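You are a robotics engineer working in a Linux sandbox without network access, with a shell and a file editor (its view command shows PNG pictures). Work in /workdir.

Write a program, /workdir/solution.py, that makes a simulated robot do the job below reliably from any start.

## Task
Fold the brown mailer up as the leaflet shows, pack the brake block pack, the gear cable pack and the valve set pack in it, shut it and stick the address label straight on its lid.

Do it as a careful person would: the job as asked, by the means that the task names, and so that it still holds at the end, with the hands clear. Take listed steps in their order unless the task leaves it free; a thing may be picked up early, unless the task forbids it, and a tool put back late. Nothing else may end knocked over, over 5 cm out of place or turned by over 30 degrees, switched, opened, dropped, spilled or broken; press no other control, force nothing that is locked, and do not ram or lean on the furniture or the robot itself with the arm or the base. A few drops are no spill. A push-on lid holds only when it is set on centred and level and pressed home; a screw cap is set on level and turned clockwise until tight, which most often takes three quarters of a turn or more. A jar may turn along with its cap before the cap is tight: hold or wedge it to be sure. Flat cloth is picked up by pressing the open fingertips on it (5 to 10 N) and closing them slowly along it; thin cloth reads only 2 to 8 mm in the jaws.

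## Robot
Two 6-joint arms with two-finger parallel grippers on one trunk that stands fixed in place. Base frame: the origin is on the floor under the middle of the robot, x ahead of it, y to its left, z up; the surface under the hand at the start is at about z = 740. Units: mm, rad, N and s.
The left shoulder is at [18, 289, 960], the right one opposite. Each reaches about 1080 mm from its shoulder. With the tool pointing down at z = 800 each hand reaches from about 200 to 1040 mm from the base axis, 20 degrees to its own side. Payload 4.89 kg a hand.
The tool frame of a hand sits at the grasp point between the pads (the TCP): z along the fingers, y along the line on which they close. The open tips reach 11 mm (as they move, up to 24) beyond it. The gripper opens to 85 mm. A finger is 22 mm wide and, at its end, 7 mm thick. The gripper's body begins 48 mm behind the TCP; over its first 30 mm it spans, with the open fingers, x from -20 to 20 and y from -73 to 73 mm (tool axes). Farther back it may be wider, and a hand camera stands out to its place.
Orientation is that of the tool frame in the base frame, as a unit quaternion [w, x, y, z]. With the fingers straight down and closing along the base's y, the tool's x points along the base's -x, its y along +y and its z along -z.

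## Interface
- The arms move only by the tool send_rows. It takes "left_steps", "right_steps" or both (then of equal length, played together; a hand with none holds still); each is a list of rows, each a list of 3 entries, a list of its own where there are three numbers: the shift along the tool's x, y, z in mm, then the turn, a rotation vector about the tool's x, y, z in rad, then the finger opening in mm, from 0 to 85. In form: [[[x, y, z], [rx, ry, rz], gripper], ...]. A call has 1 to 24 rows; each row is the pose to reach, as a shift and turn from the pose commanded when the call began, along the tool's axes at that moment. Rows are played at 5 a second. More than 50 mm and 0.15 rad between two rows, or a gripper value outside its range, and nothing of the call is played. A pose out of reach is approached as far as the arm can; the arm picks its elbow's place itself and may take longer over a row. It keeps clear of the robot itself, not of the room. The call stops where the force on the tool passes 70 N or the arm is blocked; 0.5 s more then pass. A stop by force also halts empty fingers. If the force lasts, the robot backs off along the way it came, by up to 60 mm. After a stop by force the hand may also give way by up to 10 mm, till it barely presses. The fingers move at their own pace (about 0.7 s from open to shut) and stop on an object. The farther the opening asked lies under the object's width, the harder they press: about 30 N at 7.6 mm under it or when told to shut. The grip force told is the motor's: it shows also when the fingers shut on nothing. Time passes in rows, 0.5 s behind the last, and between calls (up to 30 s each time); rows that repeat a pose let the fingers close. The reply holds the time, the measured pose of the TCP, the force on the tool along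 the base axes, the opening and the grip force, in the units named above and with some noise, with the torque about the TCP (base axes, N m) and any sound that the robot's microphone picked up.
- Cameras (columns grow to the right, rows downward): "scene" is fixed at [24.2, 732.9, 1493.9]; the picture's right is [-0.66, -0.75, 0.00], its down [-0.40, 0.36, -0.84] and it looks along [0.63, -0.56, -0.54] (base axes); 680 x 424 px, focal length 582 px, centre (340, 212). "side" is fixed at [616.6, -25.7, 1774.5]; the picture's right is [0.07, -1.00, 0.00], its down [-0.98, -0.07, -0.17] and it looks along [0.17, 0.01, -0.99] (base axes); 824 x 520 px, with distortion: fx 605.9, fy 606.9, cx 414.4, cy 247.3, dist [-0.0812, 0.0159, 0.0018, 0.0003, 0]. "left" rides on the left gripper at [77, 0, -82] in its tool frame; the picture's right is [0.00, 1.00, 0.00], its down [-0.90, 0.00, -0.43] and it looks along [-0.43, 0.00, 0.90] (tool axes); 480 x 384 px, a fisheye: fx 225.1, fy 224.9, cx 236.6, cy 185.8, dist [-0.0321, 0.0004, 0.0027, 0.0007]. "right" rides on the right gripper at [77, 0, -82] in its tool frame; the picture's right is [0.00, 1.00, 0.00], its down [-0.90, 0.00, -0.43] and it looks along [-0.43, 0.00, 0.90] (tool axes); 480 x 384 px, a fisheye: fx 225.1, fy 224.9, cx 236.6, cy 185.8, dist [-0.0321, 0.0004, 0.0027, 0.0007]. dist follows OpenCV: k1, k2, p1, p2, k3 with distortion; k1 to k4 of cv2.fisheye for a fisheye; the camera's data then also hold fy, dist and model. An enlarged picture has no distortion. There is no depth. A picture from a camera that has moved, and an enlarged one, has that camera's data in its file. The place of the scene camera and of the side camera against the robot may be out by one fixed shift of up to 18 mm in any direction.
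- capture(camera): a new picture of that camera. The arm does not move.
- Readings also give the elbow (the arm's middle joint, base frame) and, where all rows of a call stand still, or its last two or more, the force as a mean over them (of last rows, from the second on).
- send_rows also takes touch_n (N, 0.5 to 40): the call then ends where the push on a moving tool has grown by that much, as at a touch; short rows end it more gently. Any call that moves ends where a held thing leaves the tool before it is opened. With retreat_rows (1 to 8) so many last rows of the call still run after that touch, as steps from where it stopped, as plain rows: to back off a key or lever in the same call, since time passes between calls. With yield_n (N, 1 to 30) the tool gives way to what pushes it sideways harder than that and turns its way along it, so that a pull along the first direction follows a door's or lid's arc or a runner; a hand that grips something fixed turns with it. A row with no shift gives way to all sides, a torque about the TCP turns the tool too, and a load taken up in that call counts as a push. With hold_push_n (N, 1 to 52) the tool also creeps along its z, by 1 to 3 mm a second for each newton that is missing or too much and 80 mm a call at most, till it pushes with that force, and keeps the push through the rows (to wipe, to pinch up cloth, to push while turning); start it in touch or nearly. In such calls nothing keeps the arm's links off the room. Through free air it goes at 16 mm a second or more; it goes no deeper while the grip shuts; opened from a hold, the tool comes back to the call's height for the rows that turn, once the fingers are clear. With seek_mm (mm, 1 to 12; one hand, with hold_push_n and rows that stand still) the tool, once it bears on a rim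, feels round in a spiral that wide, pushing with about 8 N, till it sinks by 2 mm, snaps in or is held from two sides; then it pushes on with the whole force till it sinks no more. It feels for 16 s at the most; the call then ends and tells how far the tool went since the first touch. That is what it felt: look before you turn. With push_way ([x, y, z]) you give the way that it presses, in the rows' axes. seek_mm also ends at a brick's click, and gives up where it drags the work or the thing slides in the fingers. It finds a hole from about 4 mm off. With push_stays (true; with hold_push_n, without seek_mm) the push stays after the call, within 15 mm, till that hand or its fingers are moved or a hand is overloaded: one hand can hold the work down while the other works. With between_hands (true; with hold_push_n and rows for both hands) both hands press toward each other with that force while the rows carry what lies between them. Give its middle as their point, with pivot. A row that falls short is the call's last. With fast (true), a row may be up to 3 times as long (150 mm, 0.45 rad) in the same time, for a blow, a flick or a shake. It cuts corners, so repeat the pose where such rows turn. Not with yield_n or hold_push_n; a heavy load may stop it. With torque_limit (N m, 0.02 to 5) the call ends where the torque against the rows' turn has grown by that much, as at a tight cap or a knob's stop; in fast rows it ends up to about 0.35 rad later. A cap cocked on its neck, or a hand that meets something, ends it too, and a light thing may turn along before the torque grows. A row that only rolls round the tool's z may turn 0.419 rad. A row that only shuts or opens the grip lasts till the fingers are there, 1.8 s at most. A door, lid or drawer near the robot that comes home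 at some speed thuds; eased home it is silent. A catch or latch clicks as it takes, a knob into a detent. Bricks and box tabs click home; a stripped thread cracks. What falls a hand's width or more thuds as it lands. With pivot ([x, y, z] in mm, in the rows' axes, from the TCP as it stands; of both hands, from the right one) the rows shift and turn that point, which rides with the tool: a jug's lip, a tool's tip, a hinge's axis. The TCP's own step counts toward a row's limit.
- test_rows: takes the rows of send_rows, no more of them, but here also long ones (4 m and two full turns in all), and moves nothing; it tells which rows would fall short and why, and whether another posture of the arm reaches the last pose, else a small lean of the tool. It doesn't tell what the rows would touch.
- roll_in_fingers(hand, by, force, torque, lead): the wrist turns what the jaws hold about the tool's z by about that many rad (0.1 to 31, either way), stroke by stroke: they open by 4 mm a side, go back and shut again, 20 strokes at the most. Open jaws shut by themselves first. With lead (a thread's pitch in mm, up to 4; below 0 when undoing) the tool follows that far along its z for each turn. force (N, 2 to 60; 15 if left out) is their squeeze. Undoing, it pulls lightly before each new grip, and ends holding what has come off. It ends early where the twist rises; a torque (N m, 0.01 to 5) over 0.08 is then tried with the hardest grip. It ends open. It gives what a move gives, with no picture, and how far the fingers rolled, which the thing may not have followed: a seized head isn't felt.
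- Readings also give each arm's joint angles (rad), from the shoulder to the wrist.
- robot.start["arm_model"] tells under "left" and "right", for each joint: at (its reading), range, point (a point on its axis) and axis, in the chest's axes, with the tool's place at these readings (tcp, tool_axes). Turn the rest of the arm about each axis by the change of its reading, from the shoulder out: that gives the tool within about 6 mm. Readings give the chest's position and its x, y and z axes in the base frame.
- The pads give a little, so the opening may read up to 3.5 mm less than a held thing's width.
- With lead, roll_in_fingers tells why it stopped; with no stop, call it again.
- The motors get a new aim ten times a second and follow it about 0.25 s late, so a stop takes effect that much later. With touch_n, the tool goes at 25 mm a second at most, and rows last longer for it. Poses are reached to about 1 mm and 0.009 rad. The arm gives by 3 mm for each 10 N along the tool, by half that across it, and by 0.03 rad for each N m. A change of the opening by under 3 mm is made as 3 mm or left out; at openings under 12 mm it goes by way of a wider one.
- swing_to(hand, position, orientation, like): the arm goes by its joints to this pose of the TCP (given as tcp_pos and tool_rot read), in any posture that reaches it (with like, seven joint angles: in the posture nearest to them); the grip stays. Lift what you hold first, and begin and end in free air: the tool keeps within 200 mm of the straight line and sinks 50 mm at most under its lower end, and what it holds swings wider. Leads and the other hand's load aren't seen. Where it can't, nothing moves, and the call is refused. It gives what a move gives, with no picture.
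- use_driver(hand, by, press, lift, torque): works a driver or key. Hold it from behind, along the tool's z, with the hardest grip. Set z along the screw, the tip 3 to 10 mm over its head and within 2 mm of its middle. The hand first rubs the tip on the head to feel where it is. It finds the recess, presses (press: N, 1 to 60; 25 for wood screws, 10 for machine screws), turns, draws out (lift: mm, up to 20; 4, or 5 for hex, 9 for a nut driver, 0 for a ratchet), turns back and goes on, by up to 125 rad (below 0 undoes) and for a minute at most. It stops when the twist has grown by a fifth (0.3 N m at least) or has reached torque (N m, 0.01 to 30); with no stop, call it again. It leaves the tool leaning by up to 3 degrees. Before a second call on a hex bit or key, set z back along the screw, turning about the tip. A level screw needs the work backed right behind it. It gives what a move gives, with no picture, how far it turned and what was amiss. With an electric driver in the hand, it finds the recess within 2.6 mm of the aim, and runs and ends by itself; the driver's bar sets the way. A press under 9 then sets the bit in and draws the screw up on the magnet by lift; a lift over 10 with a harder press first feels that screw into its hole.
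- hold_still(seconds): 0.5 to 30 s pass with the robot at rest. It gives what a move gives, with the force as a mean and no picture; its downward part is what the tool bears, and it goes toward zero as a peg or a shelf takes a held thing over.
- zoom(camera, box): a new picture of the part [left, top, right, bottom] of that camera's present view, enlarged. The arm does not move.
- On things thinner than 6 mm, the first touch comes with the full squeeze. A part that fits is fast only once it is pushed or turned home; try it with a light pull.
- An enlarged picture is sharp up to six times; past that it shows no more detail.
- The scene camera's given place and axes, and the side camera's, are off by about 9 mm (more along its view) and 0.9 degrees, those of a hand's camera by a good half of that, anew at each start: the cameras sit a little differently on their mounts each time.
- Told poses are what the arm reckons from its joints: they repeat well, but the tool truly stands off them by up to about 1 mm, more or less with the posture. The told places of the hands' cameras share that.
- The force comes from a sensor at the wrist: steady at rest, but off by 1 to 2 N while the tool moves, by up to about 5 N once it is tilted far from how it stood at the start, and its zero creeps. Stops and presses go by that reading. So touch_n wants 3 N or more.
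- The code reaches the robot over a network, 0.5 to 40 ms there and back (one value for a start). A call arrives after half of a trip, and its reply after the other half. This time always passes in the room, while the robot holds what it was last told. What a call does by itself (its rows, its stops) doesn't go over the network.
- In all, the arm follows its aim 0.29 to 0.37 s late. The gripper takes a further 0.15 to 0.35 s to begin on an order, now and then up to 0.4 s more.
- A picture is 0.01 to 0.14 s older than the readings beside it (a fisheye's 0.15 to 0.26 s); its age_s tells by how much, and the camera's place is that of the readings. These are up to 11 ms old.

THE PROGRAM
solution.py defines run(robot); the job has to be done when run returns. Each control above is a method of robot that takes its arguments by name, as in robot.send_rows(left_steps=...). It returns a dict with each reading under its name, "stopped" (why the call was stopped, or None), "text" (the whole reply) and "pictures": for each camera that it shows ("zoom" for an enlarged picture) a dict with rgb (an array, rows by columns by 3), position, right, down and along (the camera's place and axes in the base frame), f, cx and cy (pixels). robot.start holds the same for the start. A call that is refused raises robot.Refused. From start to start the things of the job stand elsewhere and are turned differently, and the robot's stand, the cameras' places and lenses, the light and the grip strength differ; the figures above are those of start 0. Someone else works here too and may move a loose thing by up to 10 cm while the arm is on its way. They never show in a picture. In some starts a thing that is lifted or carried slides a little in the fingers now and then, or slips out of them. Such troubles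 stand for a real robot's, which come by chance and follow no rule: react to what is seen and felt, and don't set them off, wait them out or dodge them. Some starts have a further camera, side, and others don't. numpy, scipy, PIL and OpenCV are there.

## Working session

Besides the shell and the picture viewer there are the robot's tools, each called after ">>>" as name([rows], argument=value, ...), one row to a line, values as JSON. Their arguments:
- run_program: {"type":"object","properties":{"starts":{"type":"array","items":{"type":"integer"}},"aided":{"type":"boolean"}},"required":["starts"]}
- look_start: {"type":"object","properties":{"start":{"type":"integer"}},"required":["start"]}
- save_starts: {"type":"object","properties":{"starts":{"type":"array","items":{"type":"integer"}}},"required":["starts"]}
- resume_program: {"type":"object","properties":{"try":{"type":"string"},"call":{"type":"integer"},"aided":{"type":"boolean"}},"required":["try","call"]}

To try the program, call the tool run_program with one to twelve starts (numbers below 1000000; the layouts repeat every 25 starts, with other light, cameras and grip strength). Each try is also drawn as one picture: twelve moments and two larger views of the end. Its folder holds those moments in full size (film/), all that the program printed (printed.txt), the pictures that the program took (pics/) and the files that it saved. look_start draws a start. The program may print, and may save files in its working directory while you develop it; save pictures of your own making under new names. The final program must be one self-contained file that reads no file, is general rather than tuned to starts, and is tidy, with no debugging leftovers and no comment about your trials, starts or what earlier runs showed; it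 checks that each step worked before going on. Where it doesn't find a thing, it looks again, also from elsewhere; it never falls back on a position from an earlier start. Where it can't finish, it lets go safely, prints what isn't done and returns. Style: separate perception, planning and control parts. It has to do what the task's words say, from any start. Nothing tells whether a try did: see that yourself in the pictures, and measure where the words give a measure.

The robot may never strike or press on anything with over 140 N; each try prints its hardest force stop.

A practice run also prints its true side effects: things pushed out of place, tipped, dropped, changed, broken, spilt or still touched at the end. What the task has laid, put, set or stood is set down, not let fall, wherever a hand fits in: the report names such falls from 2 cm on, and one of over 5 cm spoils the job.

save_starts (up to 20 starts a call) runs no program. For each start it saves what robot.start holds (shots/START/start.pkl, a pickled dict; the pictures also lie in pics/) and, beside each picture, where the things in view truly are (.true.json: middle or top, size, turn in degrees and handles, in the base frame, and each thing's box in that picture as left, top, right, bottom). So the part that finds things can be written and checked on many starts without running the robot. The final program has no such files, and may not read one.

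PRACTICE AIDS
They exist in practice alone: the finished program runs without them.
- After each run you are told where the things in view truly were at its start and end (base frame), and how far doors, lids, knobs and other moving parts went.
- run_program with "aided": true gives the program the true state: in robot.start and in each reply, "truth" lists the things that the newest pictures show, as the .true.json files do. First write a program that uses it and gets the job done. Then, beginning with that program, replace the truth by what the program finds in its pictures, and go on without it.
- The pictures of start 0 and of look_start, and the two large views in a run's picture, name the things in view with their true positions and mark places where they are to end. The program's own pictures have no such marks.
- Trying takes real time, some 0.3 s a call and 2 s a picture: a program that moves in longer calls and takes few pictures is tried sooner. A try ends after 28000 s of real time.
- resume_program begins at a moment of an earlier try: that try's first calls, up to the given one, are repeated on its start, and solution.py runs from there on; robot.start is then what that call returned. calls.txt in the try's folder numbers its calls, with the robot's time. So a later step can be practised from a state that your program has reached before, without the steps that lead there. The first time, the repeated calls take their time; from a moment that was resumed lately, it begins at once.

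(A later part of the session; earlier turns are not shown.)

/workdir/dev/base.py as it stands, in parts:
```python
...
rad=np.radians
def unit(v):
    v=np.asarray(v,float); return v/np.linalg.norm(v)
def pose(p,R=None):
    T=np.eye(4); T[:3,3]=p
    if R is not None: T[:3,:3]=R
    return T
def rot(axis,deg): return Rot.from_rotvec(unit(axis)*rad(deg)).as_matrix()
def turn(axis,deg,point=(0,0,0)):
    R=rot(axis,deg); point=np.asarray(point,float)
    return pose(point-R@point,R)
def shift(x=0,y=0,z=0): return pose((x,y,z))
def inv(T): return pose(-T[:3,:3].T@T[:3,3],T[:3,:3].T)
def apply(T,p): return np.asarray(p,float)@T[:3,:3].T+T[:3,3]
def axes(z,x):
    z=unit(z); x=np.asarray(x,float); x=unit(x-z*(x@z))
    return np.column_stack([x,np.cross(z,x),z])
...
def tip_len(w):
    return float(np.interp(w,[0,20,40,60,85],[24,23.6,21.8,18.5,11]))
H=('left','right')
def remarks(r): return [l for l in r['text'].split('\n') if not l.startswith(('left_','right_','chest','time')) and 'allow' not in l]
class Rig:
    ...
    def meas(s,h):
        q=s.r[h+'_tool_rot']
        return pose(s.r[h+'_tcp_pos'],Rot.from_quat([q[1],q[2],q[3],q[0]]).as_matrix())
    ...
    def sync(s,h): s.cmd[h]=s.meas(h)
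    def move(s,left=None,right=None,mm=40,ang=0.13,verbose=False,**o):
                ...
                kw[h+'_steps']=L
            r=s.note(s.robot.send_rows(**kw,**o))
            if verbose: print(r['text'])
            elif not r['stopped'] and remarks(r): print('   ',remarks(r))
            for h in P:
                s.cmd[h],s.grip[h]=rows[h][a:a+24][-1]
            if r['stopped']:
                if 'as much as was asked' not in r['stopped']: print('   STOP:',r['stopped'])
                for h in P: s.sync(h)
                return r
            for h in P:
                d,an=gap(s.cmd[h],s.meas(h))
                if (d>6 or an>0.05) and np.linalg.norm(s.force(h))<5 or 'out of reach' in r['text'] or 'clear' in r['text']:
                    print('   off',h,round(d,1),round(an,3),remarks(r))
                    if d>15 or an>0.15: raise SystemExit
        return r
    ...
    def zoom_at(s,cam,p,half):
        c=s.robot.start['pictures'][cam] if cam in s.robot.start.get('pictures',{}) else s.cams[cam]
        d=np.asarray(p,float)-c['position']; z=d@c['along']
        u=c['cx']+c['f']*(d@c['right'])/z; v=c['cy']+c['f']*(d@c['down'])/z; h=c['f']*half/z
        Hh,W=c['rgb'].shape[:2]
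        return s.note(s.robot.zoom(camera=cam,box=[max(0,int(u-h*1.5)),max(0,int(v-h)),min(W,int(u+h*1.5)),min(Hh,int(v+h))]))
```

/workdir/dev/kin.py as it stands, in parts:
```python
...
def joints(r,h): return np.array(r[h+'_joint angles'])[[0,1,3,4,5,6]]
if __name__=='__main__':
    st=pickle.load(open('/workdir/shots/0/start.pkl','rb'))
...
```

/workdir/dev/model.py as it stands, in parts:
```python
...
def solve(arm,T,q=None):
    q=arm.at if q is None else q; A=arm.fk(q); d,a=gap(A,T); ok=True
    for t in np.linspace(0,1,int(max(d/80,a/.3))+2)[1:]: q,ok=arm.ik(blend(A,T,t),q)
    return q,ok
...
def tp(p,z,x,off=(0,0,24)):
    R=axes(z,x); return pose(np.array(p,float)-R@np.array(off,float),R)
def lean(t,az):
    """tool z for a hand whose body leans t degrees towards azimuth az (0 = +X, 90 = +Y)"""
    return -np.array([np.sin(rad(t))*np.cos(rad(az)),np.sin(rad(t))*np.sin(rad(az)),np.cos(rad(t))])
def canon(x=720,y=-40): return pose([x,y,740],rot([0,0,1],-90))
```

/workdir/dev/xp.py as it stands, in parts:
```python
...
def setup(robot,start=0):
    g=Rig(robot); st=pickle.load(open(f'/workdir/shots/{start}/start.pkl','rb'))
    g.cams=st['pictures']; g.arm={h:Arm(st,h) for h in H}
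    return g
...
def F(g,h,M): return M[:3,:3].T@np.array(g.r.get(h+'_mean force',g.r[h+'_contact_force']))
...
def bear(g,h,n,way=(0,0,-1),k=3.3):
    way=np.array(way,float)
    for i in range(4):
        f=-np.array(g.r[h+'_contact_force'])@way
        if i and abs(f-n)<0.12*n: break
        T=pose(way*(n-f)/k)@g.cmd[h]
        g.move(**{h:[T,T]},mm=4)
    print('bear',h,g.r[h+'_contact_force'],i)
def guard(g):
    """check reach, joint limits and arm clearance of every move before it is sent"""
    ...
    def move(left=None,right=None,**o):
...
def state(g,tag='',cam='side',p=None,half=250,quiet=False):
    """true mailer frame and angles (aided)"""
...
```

```bash
cd /workdir
cat > dev/st.py <<'EOF'
"""aided prototype of the stages"""
from xp import *
from model import lean
import model
TIP=np.array([(a*x,b*y,z) for x,y,z in((11,4,0),(7.5,11,-6.5),(7.5,13,-12)) for a in(1,-1) for b in(1,-1)],float)
DOWN=np.array([0,0,-1.])
def finger(p,d,z,x,w=0):
    """closed fingertip that touches the plane through p with normal -d (mailer frame)"""
    R=axes(z,x); d=unit(d); h=((TIP@R.T)@d).max()
    return pose(np.array(p,float)-d*h-R[:,2]*tip_len(w),R)
def up(T,z): return shift(z=z)@T
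def sc(a): return np.sin(rad(a)),np.cos(rad(a))
def span(a,b,step=5): return np.linspace(a,b,int(abs(a-b)/step)+2)
def tipm(g,h,M): return apply(inv(M)@g.meas(h),(0,0,tip_len(g.grip[h])))
def rise(g,z=900,hs=H):
    g.move(**{h:[up(g.cmd[h],max(0,z-g.cmd[h][2,3]))] for h in hs})
def rep(g,tag,M): print(tag,*[f'{h[0]}{tipm(g,h,M)} F{F(g,h,M)}' for h in H])
def look(g,tag,M,cam='scene',p=(0,0,40),half=200): return state(g,tag,cam,apply(M,p),half)
def front_wall(g,M):
    L=M@finger((15,35,3),DOWN,lean(40,180),(-1,0,0))
    z,x=lean(20,0),(0,-1,0)
    def R(y,h): return M@finger((32,y-11,h),DOWN,z,x)
    g.move(left=[(up(L,60),0),up(L,1)],right=[(R(-120,120),0),R(-120,6)])
    g.move(right=[R(-120,-5)],touch_n=4,mm=3); z0=(g.meas('right')[2,3]-R(-120,0)[2,3])+0.3; print('z0',z0)
    g.move(right=[R(-120,z0),R(-113,z0)],mm=3)
    bear(g,'left',35,k=2.5)
    lift=lambda a,r:R(-54-r*sc(a)[1],z0+r*sc(a)[0])
    g.move(right=[lift(a,r) for a,r in[(0,48),(0,48)]+[(a,48+a/12) for a in span(0,62)]+[(62,53)]],mm=4); rep(g,'lifted',M)
    g.move(right=[lift(55,58),lift(40,62),lift(25,68),R(-118,8)],mm=6); M1,A=look(g,'rest',M)
    M=M1
    def push(a,r=47):
        s,c=sc(a); n=np.array([0,s,c])
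        if a<90: return R(-54-56*c-1.5*s,1.5+56*s-12)
        return M@finger(np.array([32,-54-r*c,1.5+r*s])-1.5*n,n,z,x)
    g.move(right=[push(a) for a in span(22,165)]+[push(165)]*2,mm=6); rep(g,'over',M); look(g,'over',M)
    g.move(right=[push(a) for a in span(165,90,10)]+[push(75)]); rise(g)
    return look(g,'front',M)[0]
def back_wall(g,M):
    L=M@finger((50,-22,3),DOWN,lean(35,180),(0,-1,0))
    n=np.array([0.32,0.947,0]); x=(0.947,-0.32,0)
    def R(y,h): return M@finger((107,y,h),-n,DOWN,x)
    def Rt(y,h): return up(R(y,h),0)@shift()
    tipface=lambda y,h:M@pose(np.array([107,y,h])+4*n+(0,0,24),axes(DOWN,x))
    g.move(left=[(up(L,90),0),up(L,1)],right=[(tipface(210,140),0),tipface(210,6)])
    g.move(right=[tipface(210,-5)],touch_n=4,mm=3); z0=(g.meas('right')[2,3]-tipface(210,0)[2,3])+0.3; print('z0',z0)
    g.move(right=[tipface(210,z0),tipface(204,z0)],mm=3)
    bear(g,'left',30,k=2.5)
    lift=lambda a,r:tipface(54+r*sc(a)[1],z0+r*sc(a)[0])
    g.move(right=[lift(0,144)]*3,mm=4); rep(g,'pressed',M)
    for a,b in((0,20),(20,40),(40,60)):
        g.move(right=[lift(t,144) for t in span(a,b,2.5)]+[lift(b,144)],mm=8); rep(g,b,M)
    look(g,'lifted',M,p=(0,100,60))
    g.move(right=[lift(t,r) for t,r in((55,148),(45,150),(35,152),(25,158),(15,170))],mm=10); M1,A=look(g,'rest',M,p=(0,100,60))
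    def edge(a): s,c=sc(a); return R(54+146*c+1.5*s,1.5+146*s-20)
    g.move(right=[edge(a) for a in span(20,100,4)]+[edge(100)],mm=12); rep(g,'100',M); look(g,'100',M,p=(0,100,60))
    g.move(right=[edge(a) for a in span(100,35,6)],mm=20); look(g,'rest',M,p=(0,100,60))
EOF
cat > solution.py <<'EOF'
import sys,os,time
sys.path.insert(0,'/workdir/dev')
from st import *
def run(robot):
    g=guard(setup(robot))
    M=pose([746,-34.3,740],rot([0,0,1],-92))
    M=front_wall(g,M)
    back_wall(g,M)
EOF
```

```text
(no output)
```

>>> run_program(starts=[0], aided=true)

```text
start 0: the program ran to its end; ended at 31 s after 13 calls; force stops 1, the hardest at 70 N; side effects: none; picture: runs/020_start0/film.png
truly, at the start (base frame, mm): brown mailer middle [746.0, -34.0, 741.0], turned -92.0 degrees; brake block pack middle [907.0, -231.0, 749.0], turned -174.0 degrees; brown mailer inside top [750.0, -35.0, 743.0], turned -92.0 degrees; gear cable pack middle [697.0, -347.0, 748.0], turned 96.0 degrees; valve set pack middle [807.0, -354.0, 748.0], turned -116.0 degrees; address label middle [879.0, 333.0, 800.0], turned -57.0 degrees; brown mailer left front ear middle [668.0, 82.0, 741.0], turned to -0.0 degrees (shut 90.0, open 0.0); brown mailer front wall middle [663.0, -32.0, 741.0], turned to 0.0 degrees (shut 90.0, open 0.0); brown mailer left outer wall middle [750.0, 89.0, 741.0], turned to -0.0 degrees (shut 90.0, open 0.0); brown mailer left wall top middle [751.0, 121.0, 741.0], turned to 0.0 degrees (shut 90.0, open 0.0); brown mailer left inner wall middle [752.0, 154.0, 741.0], turned to 0.0 degrees (shut 90.0, open 0.0); brown mailer left back ear middle [832.0, 77.0, 741.0], turned to 0.0 degrees (shut 90.0, open 0.0); brown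 mailer right front ear middle [660.0, -145.0, 741.0], turned to -0.0 degrees (shut 90.0, open 0.0); brown mailer back wall middle [830.0, -37.0, 741.0], turned to -0.0 degrees (shut 90.0, open 0.0); brown mailer right outer wall middle [742.0, -157.0, 741.0], turned to -0.0 degrees (shut 90.0, open 0.0); brown mailer right inner wall middle [740.0, -222.0, 741.0], turned to 0.0 degrees (shut 90.0, open 0.0)
truly, at the end (base frame, mm): brown mailer middle [749.0, -35.0, 742.0], turned -91.0 degrees; brake block pack middle [907.0, -231.0, 749.0], turned -174.0 degrees; brown mailer inside top [753.0, -35.0, 743.0], turned -91.0 degrees; gear cable pack middle [697.0, -347.0, 748.0], turned 96.0 degrees; valve set pack middle [807.0, -354.0, 748.0], turned -116.0 degrees; address label middle [879.0, 333.0, 800.0], turned -57.0 degrees; brown mailer front wall middle [666.0, -33.0, 742.0], turned to 0.8 degrees (shut 90.0, open 0.0); brown mailer right front ear middle [665.0, -147.0, 742.0], turned to 0.1 degrees (shut 90.0, open 0.0); brown mailer back wall middle [833.0, -36.0, 742.0], turned to 0.0 degrees (shut 90.0, open 0.0); brown mailer right outer wall middle [747.0, -158.0, 742.0], turned to 0.1 degrees (shut 90.0, open 0.0); brown mailer right wall top middle [746.0, -190.0, 742.0], turned to -0.0 degrees (shut 90.0, open 0.0); brown mailer left back ear middle [833.0, 78.0, 742.0], turned to 0.0 degrees (shut 90.0, open 0.0); brown mailer left outer wall middle [751.0, 88.0, 742.0], turned to 0.6 degrees (shut 90.0, open 0.0); brown mailer right back ear middle [829.0, -150.0, 742.0], turned to 0.2 degrees (shut 90.0, open 0.0); brown mailer lid middle [914.0, -38.0, 742.0], turned to -0.0 degrees (shut 90.0, open 0.0); brown mailer left front ear middle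 [669.0, 81.0, 742.0], turned to 0.0 degrees (shut 90.0, open 0.0)
truly, parts that move: brown mailer left front ear turns from 90 (shut) to 0 (open) degrees: -0 at the start, -0 to -0 on the way, 0 at the end; brown mailer front wall turns from 90 (shut) to 0 (open) degrees: 0 at the start, 0 to 0.8 on the way, 0.8 at the end; brown mailer left outer wall turns from 90 (shut) to 0 (open) degrees: -0 at the start, -0 to 0.7 on the way, 0.6 at the end; brown mailer left wall top turns from 90 (shut) to 0 (open) degrees: 0 at the start, 0 to 0 on the way, -0 at the end; brown mailer left inner wall turns from 90 (shut) to 0 (open) degrees: 0 at the start, 0 to 0 on the way, 0 at the end; brown mailer left back ear turns from 90 (shut) to 0 (open) degrees: 0 at the start, 0 to 0 on the way, 0 at the end; brown mailer right front ear turns from 90 (shut) to 0 (open) degrees: -0 at the start, -0 to 0.1 on the way, 0.1 at the end; brown mailer back wall turns from 90 (shut) to 0 (open) degrees: -0 at the start, -0 to 0.1 on the way, 0 at the end
z0 0.17929652783543587
bear left [-10.9, 2.1, 32.6] 2
   STOP: stopped in row 4 (left hand): the force on the tool passed its limit at 70 N (the readings are from after the stop); the commanded pose is now the measured one
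lifted l[14.  37.3  9.9] F[-2.2  0.1  3.4] r[  31.7 -121.1    1.3] F[-0.9  1.5  2.7]
    ['stops so far: 1, the hardest at 70 N']
rest [([749.0, -34.0, 741.0], -91.0, 0)] {'front wall': 0.8, 'left outer wall': 0.6}
    ['stops so far: 1, the hardest at 70 N']
    ['stops so far: 1, the hardest at 70 N']
over l[15.4 33.9  9.8] F[-1.9 -0.8  2.9] r[ 31.8 -10.5  18.6] F[-0.3  0.8  1.2]
over [([749.0, -35.0, 741.0], -91.0, 0)] {'front wall': 0.8, 'left outer wall': 0.6}
    ['stops so far: 1, the hardest at 70 N']
    ['stops so far: 1, the hardest at 70 N']
   off left 16.5 0.02 ['stops so far: 1, the hardest at 70 N']
```

```bash
cd /workdir; cat > dev/topview.py <<'EOF'
from base import *
import pickle,cv2,sys
def project(c,P):
    d=np.asarray(P,float)-np.array(c['position']); X=d@np.array(c['right']);Y=d@np.array(c['down']);Z=d@np.array(c['along'])
    x,y=X/Z,Y/Z; k=c.get('dist')
    if k is not None and 'fish' in str(c.get('model')):
        r=np.hypot(X,Y); t=np.arctan2(r,Z); s=t*(1+k[0]*t**2+k[1]*t**4+k[2]*t**6+k[3]*t**8)/np.maximum(r,1e-9); x,y=X*s,Y*s
    elif k is not None:
        r2=x*x+y*y; s=1+k[0]*r2+k[1]*r2**2; x,y=x*s+2*k[2]*x*y+k[3]*(r2+2*x*x),y*s+k[2]*(r2+2*y*y)+2*k[3]*x*y
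    return np.stack([c['cx']+c['f']*x,c['cy']+c.get('fy',c['f'])*y],-1)
def top(c,x=(520,1200),y=(-700,700),z=740,s=4):
    X,Y=np.meshgrid(np.arange(x[1],x[0],-s),np.arange(y[1],y[0],-s),indexing='ij')
    uv=project(c,np.stack([X,Y,0*X+z],-1)).astype(np.float32)
    return cv2.remap(c['rgb'],uv[...,0],uv[...,1],cv2.INTER_LINEAR)
if __name__=='__main__':
    ims=[]
    for i in range(25):
        st=pickle.load(open(f'/workdir/shots/{i}/start.pkl','rb')); im=top(st['pictures']['side'])[...,::-1].copy()
        cv2.line(im,(0,145),(350,145),(0,0,255),1); cv2.line(im,(175,0),(175,170),(0,0,255),1); cv2.putText(im,str(i),(3,14),0,0.5,(0,255,255),1); ims.append(im)
    cv2.imwrite('/workdir/pics/tops.png',np.vstack([np.hstack(ims[i:i+5]) for i in range(0,25,5)]))
EOF
cd dev; python topview.py
```

```text
(no output)
```

View /workdir/pics/tops.png

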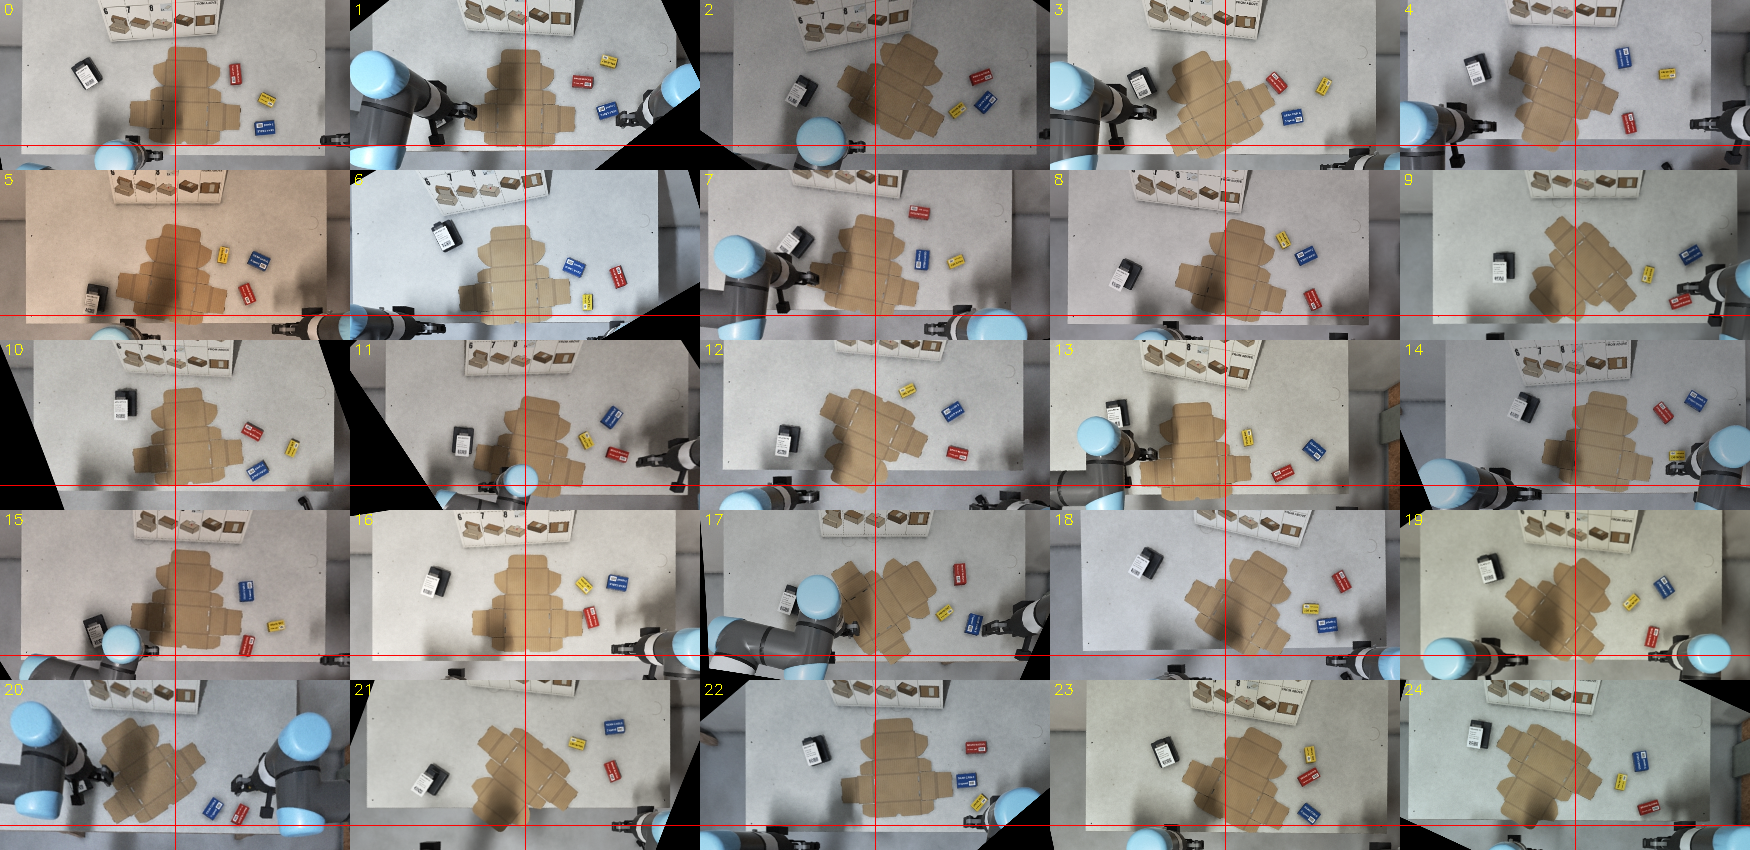

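```bash
cd /workdir/dev; cat > t3.py <<'EOF'
from model import *
for y in (-300,-200,-150,-100,0):
    o=[]
    for z,x in ((lean(0,0),(1,0,0)),(lean(15,0),(1,0,0)),(lean(30,0),(1,0,0)),(lean(10,-90),(1,0,0)),(lean(30,90),(1,0,0)),(lean(45,45),(1,0,0))):
      oo=[]
      for h in (0,150):
        q=None; best=0
        for X in range(600,1150,10):
            q,ok=solve(ARMS[1],canon(X,y)@tp((0,0,h),z,x),q)
            if not ok or abs(q[2])<0.25: break
            best=X
        oo.append(best)
      o.append(oo)
    print(y,o)
EOF
python t3.py
```

```text
-300 [[970, 940], [970, 950], [970, 960], [1010, 990], [820, 790], [820, 800]]
-200 [[950, 920], [960, 940], [970, 950], [990, 970], [800, 770], [820, 800]]
-150 [[930, 910], [950, 930], [970, 950], [980, 960], [790, 760], [810, 790]]
-100 [[920, 890], [940, 920], [960, 940], [960, 940], [770, 740], [810, 790]]
0 [[870, 850], [900, 880], [930, 910], [920, 900], [730, 700], [780, 760]]
```

```bash
cd /workdir; python - <<'EOF'
s=open('dev/st.py').read()
s=s[:s.index('def front_wall')]+'''def lowest(p,z,x,d):
    """closed fingertip with its lowest corner on the side d at p"""
    R=axes(z,x); c=TIP[:4]@R.T; k=np.argmax(c@(DOWN+0.01*np.asarray(d,float)))
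    return pose(np.array(p,float)-c[k]-R[:,2]*24,R)
def front_wall(g,M):
    L=M@finger((15,35,3),DOWN,lean(40,180),(-1,0,0))
    z,x=lean(20,0),(0,-1,0)
    def R(y,h): return M@lowest((36,y,h),z,x,(0,1,0))
    g.move(left=[(up(L,60),0),up(L,1)],right=[(R(-120,120),0),R(-120,6)])
    z0=-0.5
    g.move(right=[R(-120,z0),R(-114,z0)],mm=3)
    bear(g,'left',24,k=2.5); L=g.cmd['left']; L2=pose(-3.5*M[:3,1])@L
    lift=lambda a,r:R(-54-r*sc(a)[1],z0+r*sc(a)[0])
    g.move(right=[lift(0,50)]*2,left=[L2],mm=2); rep(g,'pressed',M)
    g.move(right=[lift(a,50+a/16) for a in span(0,55)]+[lift(55,54)],mm=4); rep(g,'lifted',M)
    g.move(right=[lift(50,58),lift(40,62),lift(25,68),R(-118,8)],mm=6); M1,A=look(g,'rest',M)
    M=M1
    def push(a,r=47):
        s,c=sc(a); n=np.array([0,s,c])
        if a<90: return R(-54-56*c-1.5*s,1.5+56*s-12)
        return M@finger(np.array([32,-54-r*c,1.5+r*s])-1.5*n,n,z,x)
    g.move(right=[push(a) for a in span(22,165)]+[push(165)]*2,mm=6); rep(g,'over',M); look(g,'over',M)
    g.move(right=[push(a) for a in span(165,90,10)]+[push(75)]); rise(g)
    return look(g,'front',M)[0]
def back_wall(g,M):
    L=M@finger((50,-22,3),DOWN,lean(35,180),(0,-1,0))
    n=np.array([0.32,0.947,0]); x=(0.947,-0.32,0); z=lean(30,-18.7)
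    def R(y,h): return M@finger((107,y,h),(0,-1,0),z,x)
    tipface=lambda y,h:M@lowest((107,y,h),z,x,-n)
    z0=-0.5
    g.move(left=[(up(L,90),0),up(L,1)],right=[(tipface(210,140),0),tipface(210,6)])
    g.move(right=[tipface(210,z0),tipface(204,z0)],mm=3)
    bear(g,'left',22,k=2.5)
    lift=lambda a,r:tipface(54+r*sc(a)[1],z0+r*sc(a)[0])
    g.move(right=[lift(0,144)]*3,mm=2); rep(g,'pressed',M)
    for a,b in((0,20),(20,40),(40,60)):
        g.move(right=[lift(t,144) for t in span(a,b,2.5)]+[lift(b,144)],mm=8); rep(g,b,M)
    look(g,'lifted',M,p=(0,100,60))
    g.move(right=[lift(t,r) for t,r in((55,148),(45,150),(35,152),(25,158),(15,170))],mm=10); M1,A=look(g,'rest',M,p=(0,100,60))
    def edge(a): s,c=sc(a); return R(54+146*c+1.5*s,1.5+146*s-20)
    g.move(right=[edge(a) for a in span(20,100,4)]+[edge(100)],mm=12); rep(g,'100',M); look(g,'100',M,p=(0,100,60))
    g.move(right=[edge(a) for a in span(100,35,6)],mm=20); look(g,'rest',M,p=(0,100,60))
'''
open('dev/st.py','w').write(s)
s=open('dev/base.py').read()
s=s.replace("'chest','time')) and","'chest','time','stops so')) and").replace("                for h in P: s.sync(h)\n","                for h in P: s.sync(h)\n                if 'limit' in r['stopped'] or 'block' in r['stopped']: raise SystemExit\n")
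open('dev/base.py','w').write(s)
EOF
```

```text
(no output)
```

>>> run_program(starts=[0], aided=true)

```text
start 0: the program ran to its end; ended at 71 s after 31 calls; force stops 0; side effects: order box is still touched; picture: runs/021_start0/film.png
truly, at the start (base frame, mm): brown mailer middle [746.0, -34.0, 741.0], turned -92.0 degrees; brake block pack middle [907.0, -231.0, 749.0], turned -174.0 degrees; brown mailer inside top [750.0, -35.0, 743.0], turned -92.0 degrees; gear cable pack middle [697.0, -347.0, 748.0], turned 96.0 degrees; valve set pack middle [807.0, -354.0, 748.0], turned -116.0 degrees; address label middle [879.0, 333.0, 800.0], turned -57.0 degrees; brown mailer left front ear middle [668.0, 82.0, 741.0], turned to -0.0 degrees (shut 90.0, open 0.0); brown mailer front wall middle [663.0, -32.0, 741.0], turned to 0.0 degrees (shut 90.0, open 0.0); brown mailer left outer wall middle [750.0, 89.0, 741.0], turned to -0.0 degrees (shut 90.0, open 0.0); brown mailer left wall top middle [751.0, 121.0, 741.0], turned to 0.0 degrees (shut 90.0, open 0.0); brown mailer left inner wall middle [752.0, 154.0, 741.0], turned to 0.0 degrees (shut 90.0, open 0.0); brown mailer left back ear middle [832.0, 77.0, 741.0], turned to 0.0 degrees (shut 90.0, open 0.0); brown mailer right front ear middle [660.0, -145.0, 741.0], turned to -0.0 degrees (shut 90.0, open 0.0); brown mailer back wall middle [830.0, -37.0, 741.0], turned to -0.0 degrees (shut 90.0, open 0.0); brown mailer right outer wall middle [742.0, -157.0, 741.0], turned to -0.0 degrees (shut 90.0, open 0.0); brown mailer right inner wall middle [740.0, -222.0, 741.0], turned to 0.0 degrees (shut 90.0, open 0.0)
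truly, at the end (base frame, mm): brown mailer middle [745.0, -34.0, 741.0], turned -92.0 degrees; brake block pack middle [907.0, -231.0, 749.0], turned -174.0 degrees; brown mailer inside top [749.0, -34.0, 743.0], turned -92.0 degrees; gear cable pack middle [697.0, -347.0, 748.0], turned 96.0 degrees; valve set pack middle [807.0, -354.0, 748.0], turned -116.0 degrees; address label middle [879.0, 333.0, 800.0], turned -57.0 degrees; brown mailer front wall middle [662.0, -31.0, 744.0], turned to 5.3 degrees (shut 90.0, open 0.0); brown mailer right lid wing middle [907.0, -143.0, 745.0], turned to 0.9 degrees (shut 90.0, open 0.0); brown mailer right outer wall middle [741.0, -157.0, 742.0], turned to 0.1 degrees (shut 90.0, open 0.0); brown mailer right front ear middle [659.0, -144.0, 744.0], turned to 0.0 degrees (shut 90.0, open 0.0); brown mailer back wall middle [829.0, -37.0, 742.0], turned to 0.4 degrees (shut 90.0, open 0.0); brown mailer right wall top middle [739.0, -189.0, 742.0], turned to -0.0 degrees (shut 90.0, open 0.0); brown mailer right back ear middle [823.0, -150.0, 742.0], turned to 0.1 degrees (shut 90.0, open 0.0); brown mailer lid middle [910.0, -40.0, 745.0], turned to 2.8 degrees (shut 90.0, open 0.0); brown mailer tuck flap middle [988.0, -42.0, 749.0], turned to -0.0 degrees (shut 90.0, open 0.0); brown mailer right inner wall middle [738.0, -222.0, 742.0], turned to -0.0 degrees (shut 90.0, open 0.0)
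truly, parts that move: brown mailer left front ear turns from 90 (shut) to 0 (open) degrees: -0 at the start, -0 to -0 on the way, 0 at the end; brown mailer front wall turns from 90 (shut) to 0 (open) degrees: 0 at the start, 0 to 5.3 on the way, 5.3 at the end; brown mailer left outer wall turns from 90 (shut) to 0 (open) degrees: -0 at the start, -0 to 0.4 on the way, 0.2 at the end; brown mailer left wall top turns from 90 (shut) to 0 (open) degrees: 0 at the start, 0 to 0 on the way, -0 at the end; brown mailer left inner wall turns from 90 (shut) to 0 (open) degrees: 0 at the start, 0 to 0 on the way, 0 at the end; brown mailer left back ear turns from 90 (shut) to 0 (open) degrees: 0 at the start, 0 to 0 on the way, 0 at the end; brown mailer right front ear turns from 90 (shut) to 0 (open) degrees: -0 at the start, -0 to -0 on the way, 0 at the end; brown mailer back wall turns from 90 (shut) to 0 (open) degrees: -0 at the start, -0 to 11.3 on the way, 0.4 at the end
bear left [-7.8, 1.3, 23.1] 2
pressed l[14.1 35.7  9.3] F[ 0.8  7.4 19. ] r[  32.1 -121.3    1.6] F[  1.6 -15.9   4.4]
lifted l[14.  35.8  9.3] F[ 0.4  6.6 20.5] r[ 32.4 -96.5  45.3] F[-0.2  0.7  0.3]
rest [([748.0, -34.0, 741.0], -92.0, 0)] {'front wall': 5.2}
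over l[14.3 33.3  9.3] F[-0.2  4.9 20.4] r[ 31.2 -10.5  19.2] F[-0.4  0.4  1.3]
over [([747.0, -34.0, 741.0], -92.0, 0)] {'front wall': 5.3}
front [([746.0, -34.0, 742.0], -92.0, 0)] {'front wall': 5.3}
bear left [-6.5, 3.2, 19.5] 2
pressed l[ 50.2 -22.7   4. ] F[-2.8 -8.8 19.8] r[100.4 208.2   5.8] F[ 1.4 15.1  0.6]
20 l[ 50.2 -22.7   4. ] F[-2.7 -8.6 20.1] r[ 99.9 198.   55.8] F[2.  8.7 2. ]
40 l[ 50.2 -22.5   4. ] F[-2.1 -7.9 19.2] r[ 98.9 171.   97.4] F[-0.   0.9  1.2]
60 l[ 50.1 -22.4   4. ] F[-2.3 -7.3 19.3] r[ 98.7 132.9 129. ] F[0.1 0.4 1.3]
lifted [([745.0, -34.0, 741.0], -92.0, 0)] {'front wall': 5.3, 'right lid wing': 0.9}
rest [([745.0, -34.0, 741.0], -92.0, 0)] {'front wall': 5.3, 'right lid wing': 0.9, 'lid': 2.7}
100 l[ 50.2 -21.9   4. ] F[-1.7 -5.8 19. ] r[106.8  46.4 125.1] F[-0.1  1.4  0.5]
100 [([745.0, -34.0, 741.0], -92.0, 0)] {'front wall': 5.3}
rest [([745.0, -34.0, 741.0], -92.0, 0)] {'front wall': 5.3, 'right lid wing': 0.9, 'lid': 2.8}
```

```bash
cd /workdir; python - <<'EOF'
s=open('dev/st.py').read()
s=s[:s.index('def front_wall')]+'''def push_along(g,h,path,n,way,**o):
    w=(g.cmd[h][:3,:3].T@np.array(way,float)).tolist()
    r=g.move(**{h:path},hold_push_n=n,push_way=w,**o); g.sync(h); return r
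def front_wall(g,M):
    L=M@finger((15,35,3),DOWN,lean(40,180),(-1,0,0))
    z,x=lean(20,0),(0,-1,0)
    def R(y,h): return M@lowest((36,y,h),z,x,(0,1,0))
    g.move(left=[(up(L,60),0),up(L,1)],right=[(R(-120,120),0),R(-120,6)])
    z0=-0.5
    g.move(right=[R(-120,z0),R(-113,z0)],mm=3)
    bear(g,'left',24,k=2.5); L=g.cmd['left']; L2=pose(-1.5*M[:3,1])@L
    g.move(left=[L2])
    lift=lambda a,r:R(-54-r*sc(a)[1],z0+r*sc(a)[0])
    push_along(g,'right',[lift(0,59)]*5+[lift(a,59) for a in span(0,48,3)],13,M[:3,1],mm=6); rep(g,'lifted',M); look(g,'lifted',M)
    g.move(right=[lift(40,60),lift(30,62),lift(18,68),R(-120,4)],mm=6); g.sync('right'); M1,A=look(g,'rest',M)
    M=M1
    def push(a,r=47):
        s,c=sc(a); n=np.array([0,s,c])
        if a<90: return R(-54-56*c-1.5*s,1.5+56*s-12)
        return M@finger(np.array([32,-54-r*c,1.5+r*s])-1.5*n,n,z,x)
    g.move(right=[push(a) for a in span(14,165)]+[push(165)]*2,mm=6); rep(g,'over',M); look(g,'over',M)
    g.move(right=[push(a) for a in span(165,90,10)]+[push(75)]); rise(g)
    return look(g,'front',M)[0]
def back_wall(g,M):
    for h in H: g.sync(h)
    L=M@finger((50,-22,3),DOWN,lean(35,180),(0,-1,0))
    n=np.array([0.32,0.947,0]); x=(0.947,-0.32,0); z=lean(30,-18.7)
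    def R(y,h): return M@finger((107,y,h),(0,-1,0),z,x)
    tipface=lambda y,h:M@lowest((107,y,h),z,x,-n)
    z0=-0.5
    g.move(left=[(up(L,90),0),up(L,1)],right=[(tipface(210,140),0),tipface(210,6)])
    g.move(right=[tipface(210,z0),tipface(203,z0)],mm=3)
    bear(g,'left',22,k=2.5)
    lift=lambda a,r:tipface(54+r*sc(a)[1],z0+r*sc(a)[0])
    push_along(g,'right',[lift(0,149)]*5+[lift(a,149) for a in span(0,42,2.5)],5.5,-M[:3,1],mm=10); rep(g,'lifted',M)
    look(g,'lifted',M,p=(0,100,60))
    g.move(right=[lift(t,r) for t,r in((35,149),(25,152),(15,158),(6,168))],mm=10); g.sync('right'); M1,A=look(g,'rest',M,p=(0,100,60))
    def edge(a): s,c=sc(a); return R(54+146*c+1.5*s,1.5+146*s-20)
    g.move(right=[edge(a) for a in span(12,100,4)]+[edge(100)],mm=12); rep(g,'100',M); look(g,'100',M,p=(0,100,60))
    g.move(right=[edge(a) for a in span(100,35,6)],mm=20); look(g,'rest',M,p=(0,100,60))
'''
open('dev/st.py','w').write(s)
EOF
```

```text
(no output)
```

>>> run_program(starts=[0], aided=true)

```text
start 0: the program ran to its end; ended at 16 s after 6 calls; force stops 0; side effects: order box is still touched; picture: runs/022_start0/film.png
truly, at the start (base frame, mm): brown mailer middle [746.0, -34.0, 741.0], turned -92.0 degrees; brake block pack middle [907.0, -231.0, 749.0], turned -174.0 degrees; brown mailer inside top [750.0, -35.0, 743.0], turned -92.0 degrees; gear cable pack middle [697.0, -347.0, 748.0], turned 96.0 degrees; valve set pack middle [807.0, -354.0, 748.0], turned -116.0 degrees; address label middle [879.0, 333.0, 800.0], turned -57.0 degrees; brown mailer left front ear middle [668.0, 82.0, 741.0], turned to -0.0 degrees (shut 90.0, open 0.0); brown mailer front wall middle [663.0, -32.0, 741.0], turned to 0.0 degrees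 (shut 90.0, open 0.0); brown mailer left outer wall middle [750.0, 89.0, 741.0], turned to -0.0 degrees (shut 90.0, open 0.0); brown mailer left wall top middle [751.0, 121.0, 741.0], turned to 0.0 degrees (shut 90.0, open 0.0); brown mailer left inner wall middle [752.0, 154.0, 741.0], turned to 0.0 degrees (shut 90.0, open 0.0); brown mailer left back ear middle [832.0, 77.0, 741.0], turned to 0.0 degrees (shut 90.0, open 0.0); brown mailer right front ear middle [660.0, -145.0, 741.0], turned to -0.0 degrees (shut 90.0, open 0.0); brown mailer back wall middle [830.0, -37.0, 741.0], turned to -0.0 degrees (shut 90.0, open 0.0); brown mailer right outer wall middle [742.0, -157.0, 741.0], turned to -0.0 degrees (shut 90.0, open 0.0); brown mailer right inner wall middle [740.0, -222.0, 741.0], turned to 0.0 degrees (shut 90.0, open 0.0)
truly, at the end (base frame, mm): brown mailer middle [750.0, -35.0, 741.0], turned -91.0 degrees; brake block pack middle [907.0, -231.0, 749.0], turned -174.0 degrees; brown mailer inside top [754.0, -35.0, 743.0], turned -91.0 degrees; gear cable pack middle [697.0, -347.0, 748.0], turned 96.0 degrees; valve set pack middle [807.0, -354.0, 748.0], turned -116.0 degrees; address label middle [879.0, 333.0, 800.0], turned -57.0 degrees; brown mailer back wall middle [833.0, -36.0, 742.0], turned to 0.1 degrees (shut 90.0, open 0.0); brown mailer front wall middle [667.0, -33.0, 743.0], turned to 3.0 degrees (shut 90.0, open 0.0); brown mailer right front ear middle [666.0, -147.0, 743.0], turned to 0.1 degrees (shut 90.0, open 0.0); brown mailer left back ear middle [834.0, 78.0, 742.0], turned to 0.0 degrees (shut 90.0, open 0.0); brown mailer right back ear middle [830.0, -150.0, 742.0], turned to 0.2 degrees (shut 90.0, open 0.0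); brown mailer left outer wall middle [752.0, 88.0, 742.0], turned to 0.3 degrees (shut 90.0, open 0.0); brown mailer right outer wall middle [748.0, -158.0, 742.0], turned to 0.2 degrees (shut 90.0, open 0.0); brown mailer lid middle [915.0, -37.0, 742.0], turned to -0.1 degrees (shut 90.0, open 0.0); brown mailer right wall top middle [747.0, -191.0, 742.0], turned to -0.0 degrees (shut 90.0, open 0.0); brown mailer left wall top middle [752.0, 121.0, 742.0], turned to -0.0 degrees (shut 90.0, open 0.0)
truly, parts that move: brown mailer left front ear turns from 90 (shut) to 0 (open) degrees: -0 at the start, -0 to -0 on the way, -0 at the end; brown mailer front wall turns from 90 (shut) to 0 (open) degrees: 0 at the start, 0 to 3 on the way, 3 at the end; brown mailer left outer wall turns from 90 (shut) to 0 (open) degrees: -0 at the start, -0 to 0.3 on the way, 0.3 at the end; brown mailer left wall top turns from 90 (shut) to 0 (open) degrees: 0 at the start, 0 to 0 on the way, -0 at the end; brown mailer left inner wall turns from 90 (shut) to 0 (open) degrees: 0 at the start, 0 to 0 on the way, 0 at the end; brown mailer left back ear turns from 90 (shut) to 0 (open) degrees: 0 at the start, 0 to 0 on the way, 0 at the end; brown mailer right front ear turns from 90 (shut) to 0 (open) degrees: -0 at the start, -0 to 0.1 on the way, 0.1 at the end; brown mailer back wall turns from 90 (shut) to 0 (open) degrees: -0 at the start, -0 to 0.1 on the way, 0.1 at the end
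bear left [-7.5, 1.7, 21.4] 2
   off right 33.8 0.002 []
```

```bash
cd /workdir; cat > solution.py <<'EOF'
import sys,os,time
sys.path.insert(0,'/workdir/dev')
from st import *
def run(robot):
    g=guard(setup(robot))
    M=pose([746,-34.3,740],rot([0,0,1],-92))
    L=M@finger((15,35,3),DOWN,lean(40,180),(-1,0,0))
    z,x=lean(20,0),(0,-1,0)
    def R(y,h): return M@lowest((36,y,h),z,x,(0,1,0))
    off=apply(inv(R(0,0))@M,(36,0,0)); print(off)
    g.move(left=[(up(L,60),0),up(L,1)],right=[(R(-120,120),0),R(-120,6)])
    z0=-0.5
    g.move(right=[R(-120,z0),R(-113,z0)],mm=3)
    bear(g,'left',24,k=2.5); L=g.cmd['left']; L2=pose(-1.5*M[:3,1])@L
    g.move(left=[L2]); look(g,'',M,p=(0,-80,0),half=60)
    lift=lambda a,r:R(-54-r*sc(a)[1],z0+r*sc(a)[0])
    np.set_printoptions(precision=2)
    r=53
    for a in (0,0,0,3,6,9,12,15,18,21,24,27,30,33,36):
        rr=g.move(right=[lift(a,r)]*3,mm=2); f=F(g,'right',M); p=apply(inv(M)@g.meas('right'),off)
        t={t['name'][13:]:t for t in rr.get('truth',[])}; b=t['front wall']['now']; s,c=sc(b)
        fr=-f[1]*c+f[2]*s; ft=-f[1]*s-f[2]*c
        print(a,'r %.1f'%r,p,f,'ang',b,'radial %.1f tang %.1f'%(fr,ft),'across %.2f'%((p[2]-1.5)*c+(p[1]+54)*s),t['']['centre'] if '' in t else '')
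        if a<=3 or fr>4: r-=(13-fr)/3
        else: break
EOF
```

```text
(no output)
```

>>> run_program(starts=[0], aided=true)

```text
start 0: the program ran to its end; ended at 30 s after 19 calls; force stops 0; side effects: order box is still touched; picture: runs/023_start0/film.png
truly, at the start (base frame, mm): brown mailer middle [746.0, -34.0, 741.0], turned -92.0 degrees; brake block pack middle [907.0, -231.0, 749.0], turned -174.0 degrees; brown mailer inside top [750.0, -35.0, 743.0], turned -92.0 degrees; gear cable pack middle [697.0, -347.0, 748.0], turned 96.0 degrees; valve set pack middle [807.0, -354.0, 748.0], turned -116.0 degrees; address label middle [879.0, 333.0, 800.0], turned -57.0 degrees; brown mailer left front ear middle [668.0, 82.0, 741.0], turned to -0.0 degrees (shut 90.0, open 0.0); brown mailer front wall middle [663.0, -32.0, 741.0], turned to 0.0 degrees (shut 90.0, open 0.0); brown mailer left outer wall middle [750.0, 89.0, 741.0], turned to -0.0 degrees (shut 90.0, open 0.0); brown mailer left wall top middle [751.0, 121.0, 741.0], turned to 0.0 degrees (shut 90.0, open 0.0); brown mailer left inner wall middle [752.0, 154.0, 741.0], turned to 0.0 degrees (shut 90.0, open 0.0); brown mailer left back ear middle [832.0, 77.0, 741.0], turned to 0.0 degrees (shut 90.0, open 0.0); brown mailer right front ear middle [660.0, -145.0, 741.0], turned to -0.0 degrees (shut 90.0, open 0.0); brown mailer back wall middle [830.0, -37.0, 741.0], turned to -0.0 degrees (shut 90.0, open 0.0); brown mailer right outer wall middle [742.0, -157.0, 741.0], turned to -0.0 degrees (shut 90.0, open 0.0); brown mailer right inner wall middle [740.0, -222.0, 741.0], turned to 0.0 degrees (shut 90.0, open 0.0)
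truly, at the end (base frame, mm): brown mailer middle [749.0, -34.0, 741.0], turned -91.0 degrees; brake block pack middle [907.0, -231.0, 749.0], turned -174.0 degrees; brown mailer inside top [753.0, -34.0, 743.0], turned -91.0 degrees; gear cable pack middle [697.0, -347.0, 748.0], turned 96.0 degrees; valve set pack middle [807.0, -354.0, 748.0], turned -116.0 degrees; address label middle [879.0, 333.0, 800.0], turned -57.0 degrees; brown mailer back wall middle [833.0, -36.0, 742.0], turned to 0.1 degrees (shut 90.0, open 0.0); brown mailer front wall middle [666.0, -33.0, 744.0], turned to 5.2 degrees (shut 90.0, open 0.0); brown mailer right front ear middle [665.0, -146.0, 744.0], turned to 0.0 degrees (shut 90.0, open 0.0); brown mailer left back ear middle [834.0, 78.0, 742.0], turned to 0.0 degrees (shut 90.0, open 0.0); brown mailer right back ear middle [829.0, -150.0, 742.0], turned to 0.0 degrees (shut 90.0, open 0.0); brown mailer left outer wall middle [752.0, 89.0, 742.0], turned to 0.1 degrees (shut 90.0, open 0.0); brown mailer right outer wall middle [747.0, -157.0, 742.0], turned to 0.3 degrees (shut 90.0, open 0.0); brown mailer lid middle [915.0, -38.0, 742.0], turned to -0.1 degrees (shut 90.0, open 0.0); brown mailer left wall top middle [753.0, 122.0, 742.0], turned to -0.0 degrees (shut 90.0, open 0.0); brown mailer left front ear middle [670.0, 81.0, 744.0], turned to 0.0 degrees (shut 90.0, open 0.0)
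truly, parts that move: brown mailer left front ear turns from 90 (shut) to 0 (open) degrees: -0 at the start, -0 to -0 on the way, 0 at the end; brown mailer front wall turns from 90 (shut) to 0 (open) degrees: 0 at the start, 0 to 21.6 on the way, 5.2 at the end; brown mailer left outer wall turns from 90 (shut) to 0 (open) degrees: -0 at the start, -0 to 0.1 on the way, 0.1 at the end; brown mailer left wall top turns from 90 (shut) to 0 (open) degrees: 0 at the start, 0 to 0 on the way, -0 at the end; brown mailer left inner wall turns from 90 (shut) to 0 (open) degrees: 0 at the start, 0 to 0 on the way, 0 at the end; brown mailer left back ear turns from 90 (shut) to 0 (open) degrees: 0 at the start, 0 to 0 on the way, 0 at the end; brown mailer right front ear turns from 90 (shut) to 0 (open) degrees: -0 at the start, -0 to -0 on the way, 0 at the end; brown mailer back wall turns from 90 (shut) to 0 (open) degrees: -0 at the start, -0 to 0.1 on the way, 0.1 at the end
[-11.  -4.  24.]
bear left [-7.7, 1.9, 21.6] 2
 [([746.0, -35.0, 741.0], -92.0, 0)] {}
0 r 53.0 [  35.67 -110.27   -0.11] [ 1.87 -8.62  2.58] ang 0.0 radial 8.6 tang -2.6 across -1.61 [879.0, 333.0, 800.0]
0 r 51.5 [  35.58 -110.17   -0.15] [  3.17 -11.53   3.46] ang -0.0 radial 11.5 tang -3.5 across -1.65 [879.0, 333.0, 800.0]
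0 r 51.0 [  35.67 -109.97   -0.15] [  1.81 -13.03   3.83] ang -0.0 radial 13.0 tang -3.8 across -1.65 [879.0, 333.0, 800.0]
3 r 51.1 [  35.76 -109.71    0.73] [  1.89 -11.8    0.55] ang 0.7 radial 11.8 tang -0.4 across -1.45 [879.0, 333.0, 800.0]
6 r 50.7 [  36.1  -109.5     3.12] [  0.99 -11.25   0.33] ang 3.3 radial 11.3 tang 0.3 across -1.58 [879.0, 333.0, 800.0]
9 r 50.1 [  35.77 -108.71    5.52] [  3.01 -12.52   0.75] ang 5.7 radial 12.5 tang 0.5 across -1.44 [879.0, 333.0, 800.0]
12 r 49.9 [  35.66 -108.37    8.1 ] [  2.51 -12.74   0.04] ang 8.0 radial 12.6 tang 1.7 across -1.03 [879.0, 333.0, 800.0]
15 r 49.8 [  35.78 -107.76   10.09] [  2.32 -12.53  -0.23] ang 10.1 radial 12.3 tang 2.4 across -0.97 [879.0, 333.0, 800.0]
18 r 49.6 [  35.61 -107.11   12.58] [  1.61 -13.35  -0.19] ang 12.5 radial 13.0 tang 3.1 across -0.68 [879.0, 333.0, 800.0]
21 r 49.6 [  35.97 -106.1    15.28] [  1.83 -13.75  -0.09] ang 15.1 radial 13.3 tang 3.7 across -0.27 [879.0, 333.0, 800.0]
24 r 49.6 [  35.95 -105.25   17.7 ] [  1.8  -14.58   0.91] ang 17.8 radial 14.2 tang 3.6 across -0.25 [879.0, 333.0, 800.0]
27 r 50.0 [  36.   -103.85   21.8 ] [  1.7 -13.9   1.3] ang 21.6 radial 13.4 tang 3.9 across 0.52 [879.0, 333.0, 800.0]
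30 r 50.2 [ 35.49 -97.93  25.1 ] [ 0.51 -3.21  1.51] ang 5.2 radial 3.3 tang -1.2 across 19.52 [879.0, 333.0, 800.0]
```

```bash
cd /workdir; cat > solution.py <<'EOF'
import sys,os,time
sys.path.insert(0,'/workdir/dev')
from st import *
def run(robot):
    g=guard(setup(robot))
    M=pose([746,-34.3,740],rot([0,0,1],-92))
    def where(r): return [(t['centre'][:2],t['yaw']) for t in r['truth'] if t['name']=='brown mailer']
    look(g,'',M,p=(0,0,0),half=100)
    R=M@pose((0,0,3+11),axes(DOWN,(0,-1,0)))
    g.move(left=[shift(y=200,z=50)@g.cmd['left']],right=[(up(R,100),85),up(R,2),up(R,2)]); f0=F(g,'right',M); print(f0)
    bear(g,'right',15); R=g.cmd['right']
    for d in (5,10,30):
        r=g.move(right=[shift(x=-d)@R]*2,mm=4); print('drag',d,F(g,'right',M)-f0,where(r))
    R=g.cmd['right']
    for d in (10,20):
        r=g.move(right=[turn((0,0,1),d,R[:3,3])@R]*2,ang=0.05); print('turn',d,F(g,'right',M)-f0,g.r['right_ft_torque'],where(r))
    r=g.move(right=[R]*2,ang=0.05); print('back',where(r))
    g.move(right=[up(R,30)]); M,_=look(g,'',M,p=(0,0,0),half=100)
    L=M@finger((-40,0,3),DOWN,lean(40,180),(-1,0,0))
    for tag,R in (('flat',M@finger((60,0,3),DOWN,DOWN,(1,0,0))),('corner',M@finger((60,0,3),DOWN,lean(20,0),(0,-1,0)))):
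        g.move(left=[(up(L,60),0),up(L,1)],right=[(up(R,30),0),up(R,2),up(R,2)]); f0=F(g,'right',M)
        bear(g,'left',28,k=2.5); bear(g,'right',6); R=g.cmd['right']
        for d in (3,6,12,20):
            r=g.move(right=[shift(y=-d)@R]*2,mm=2); print(tag,d,F(g,'right',M)-f0,where(r))
        g.move(right=[up(g.cmd['right'],30)],left=[up(g.cmd['left'],30)])
    R=M@finger((250,-100,0),DOWN,DOWN,(1,0,0))
    g.move(right=[up(R,60),up(R,2),up(R,2)]); f0=F(g,'right',M); bear(g,'right',8); R=g.cmd['right']
    for d in (5,12,20):
        r=g.move(right=[shift(y=d)@R]*2,mm=2); print('table',d,F(g,'right',M)-f0)
    rise(g)
EOF
```

```text
(no output)
```

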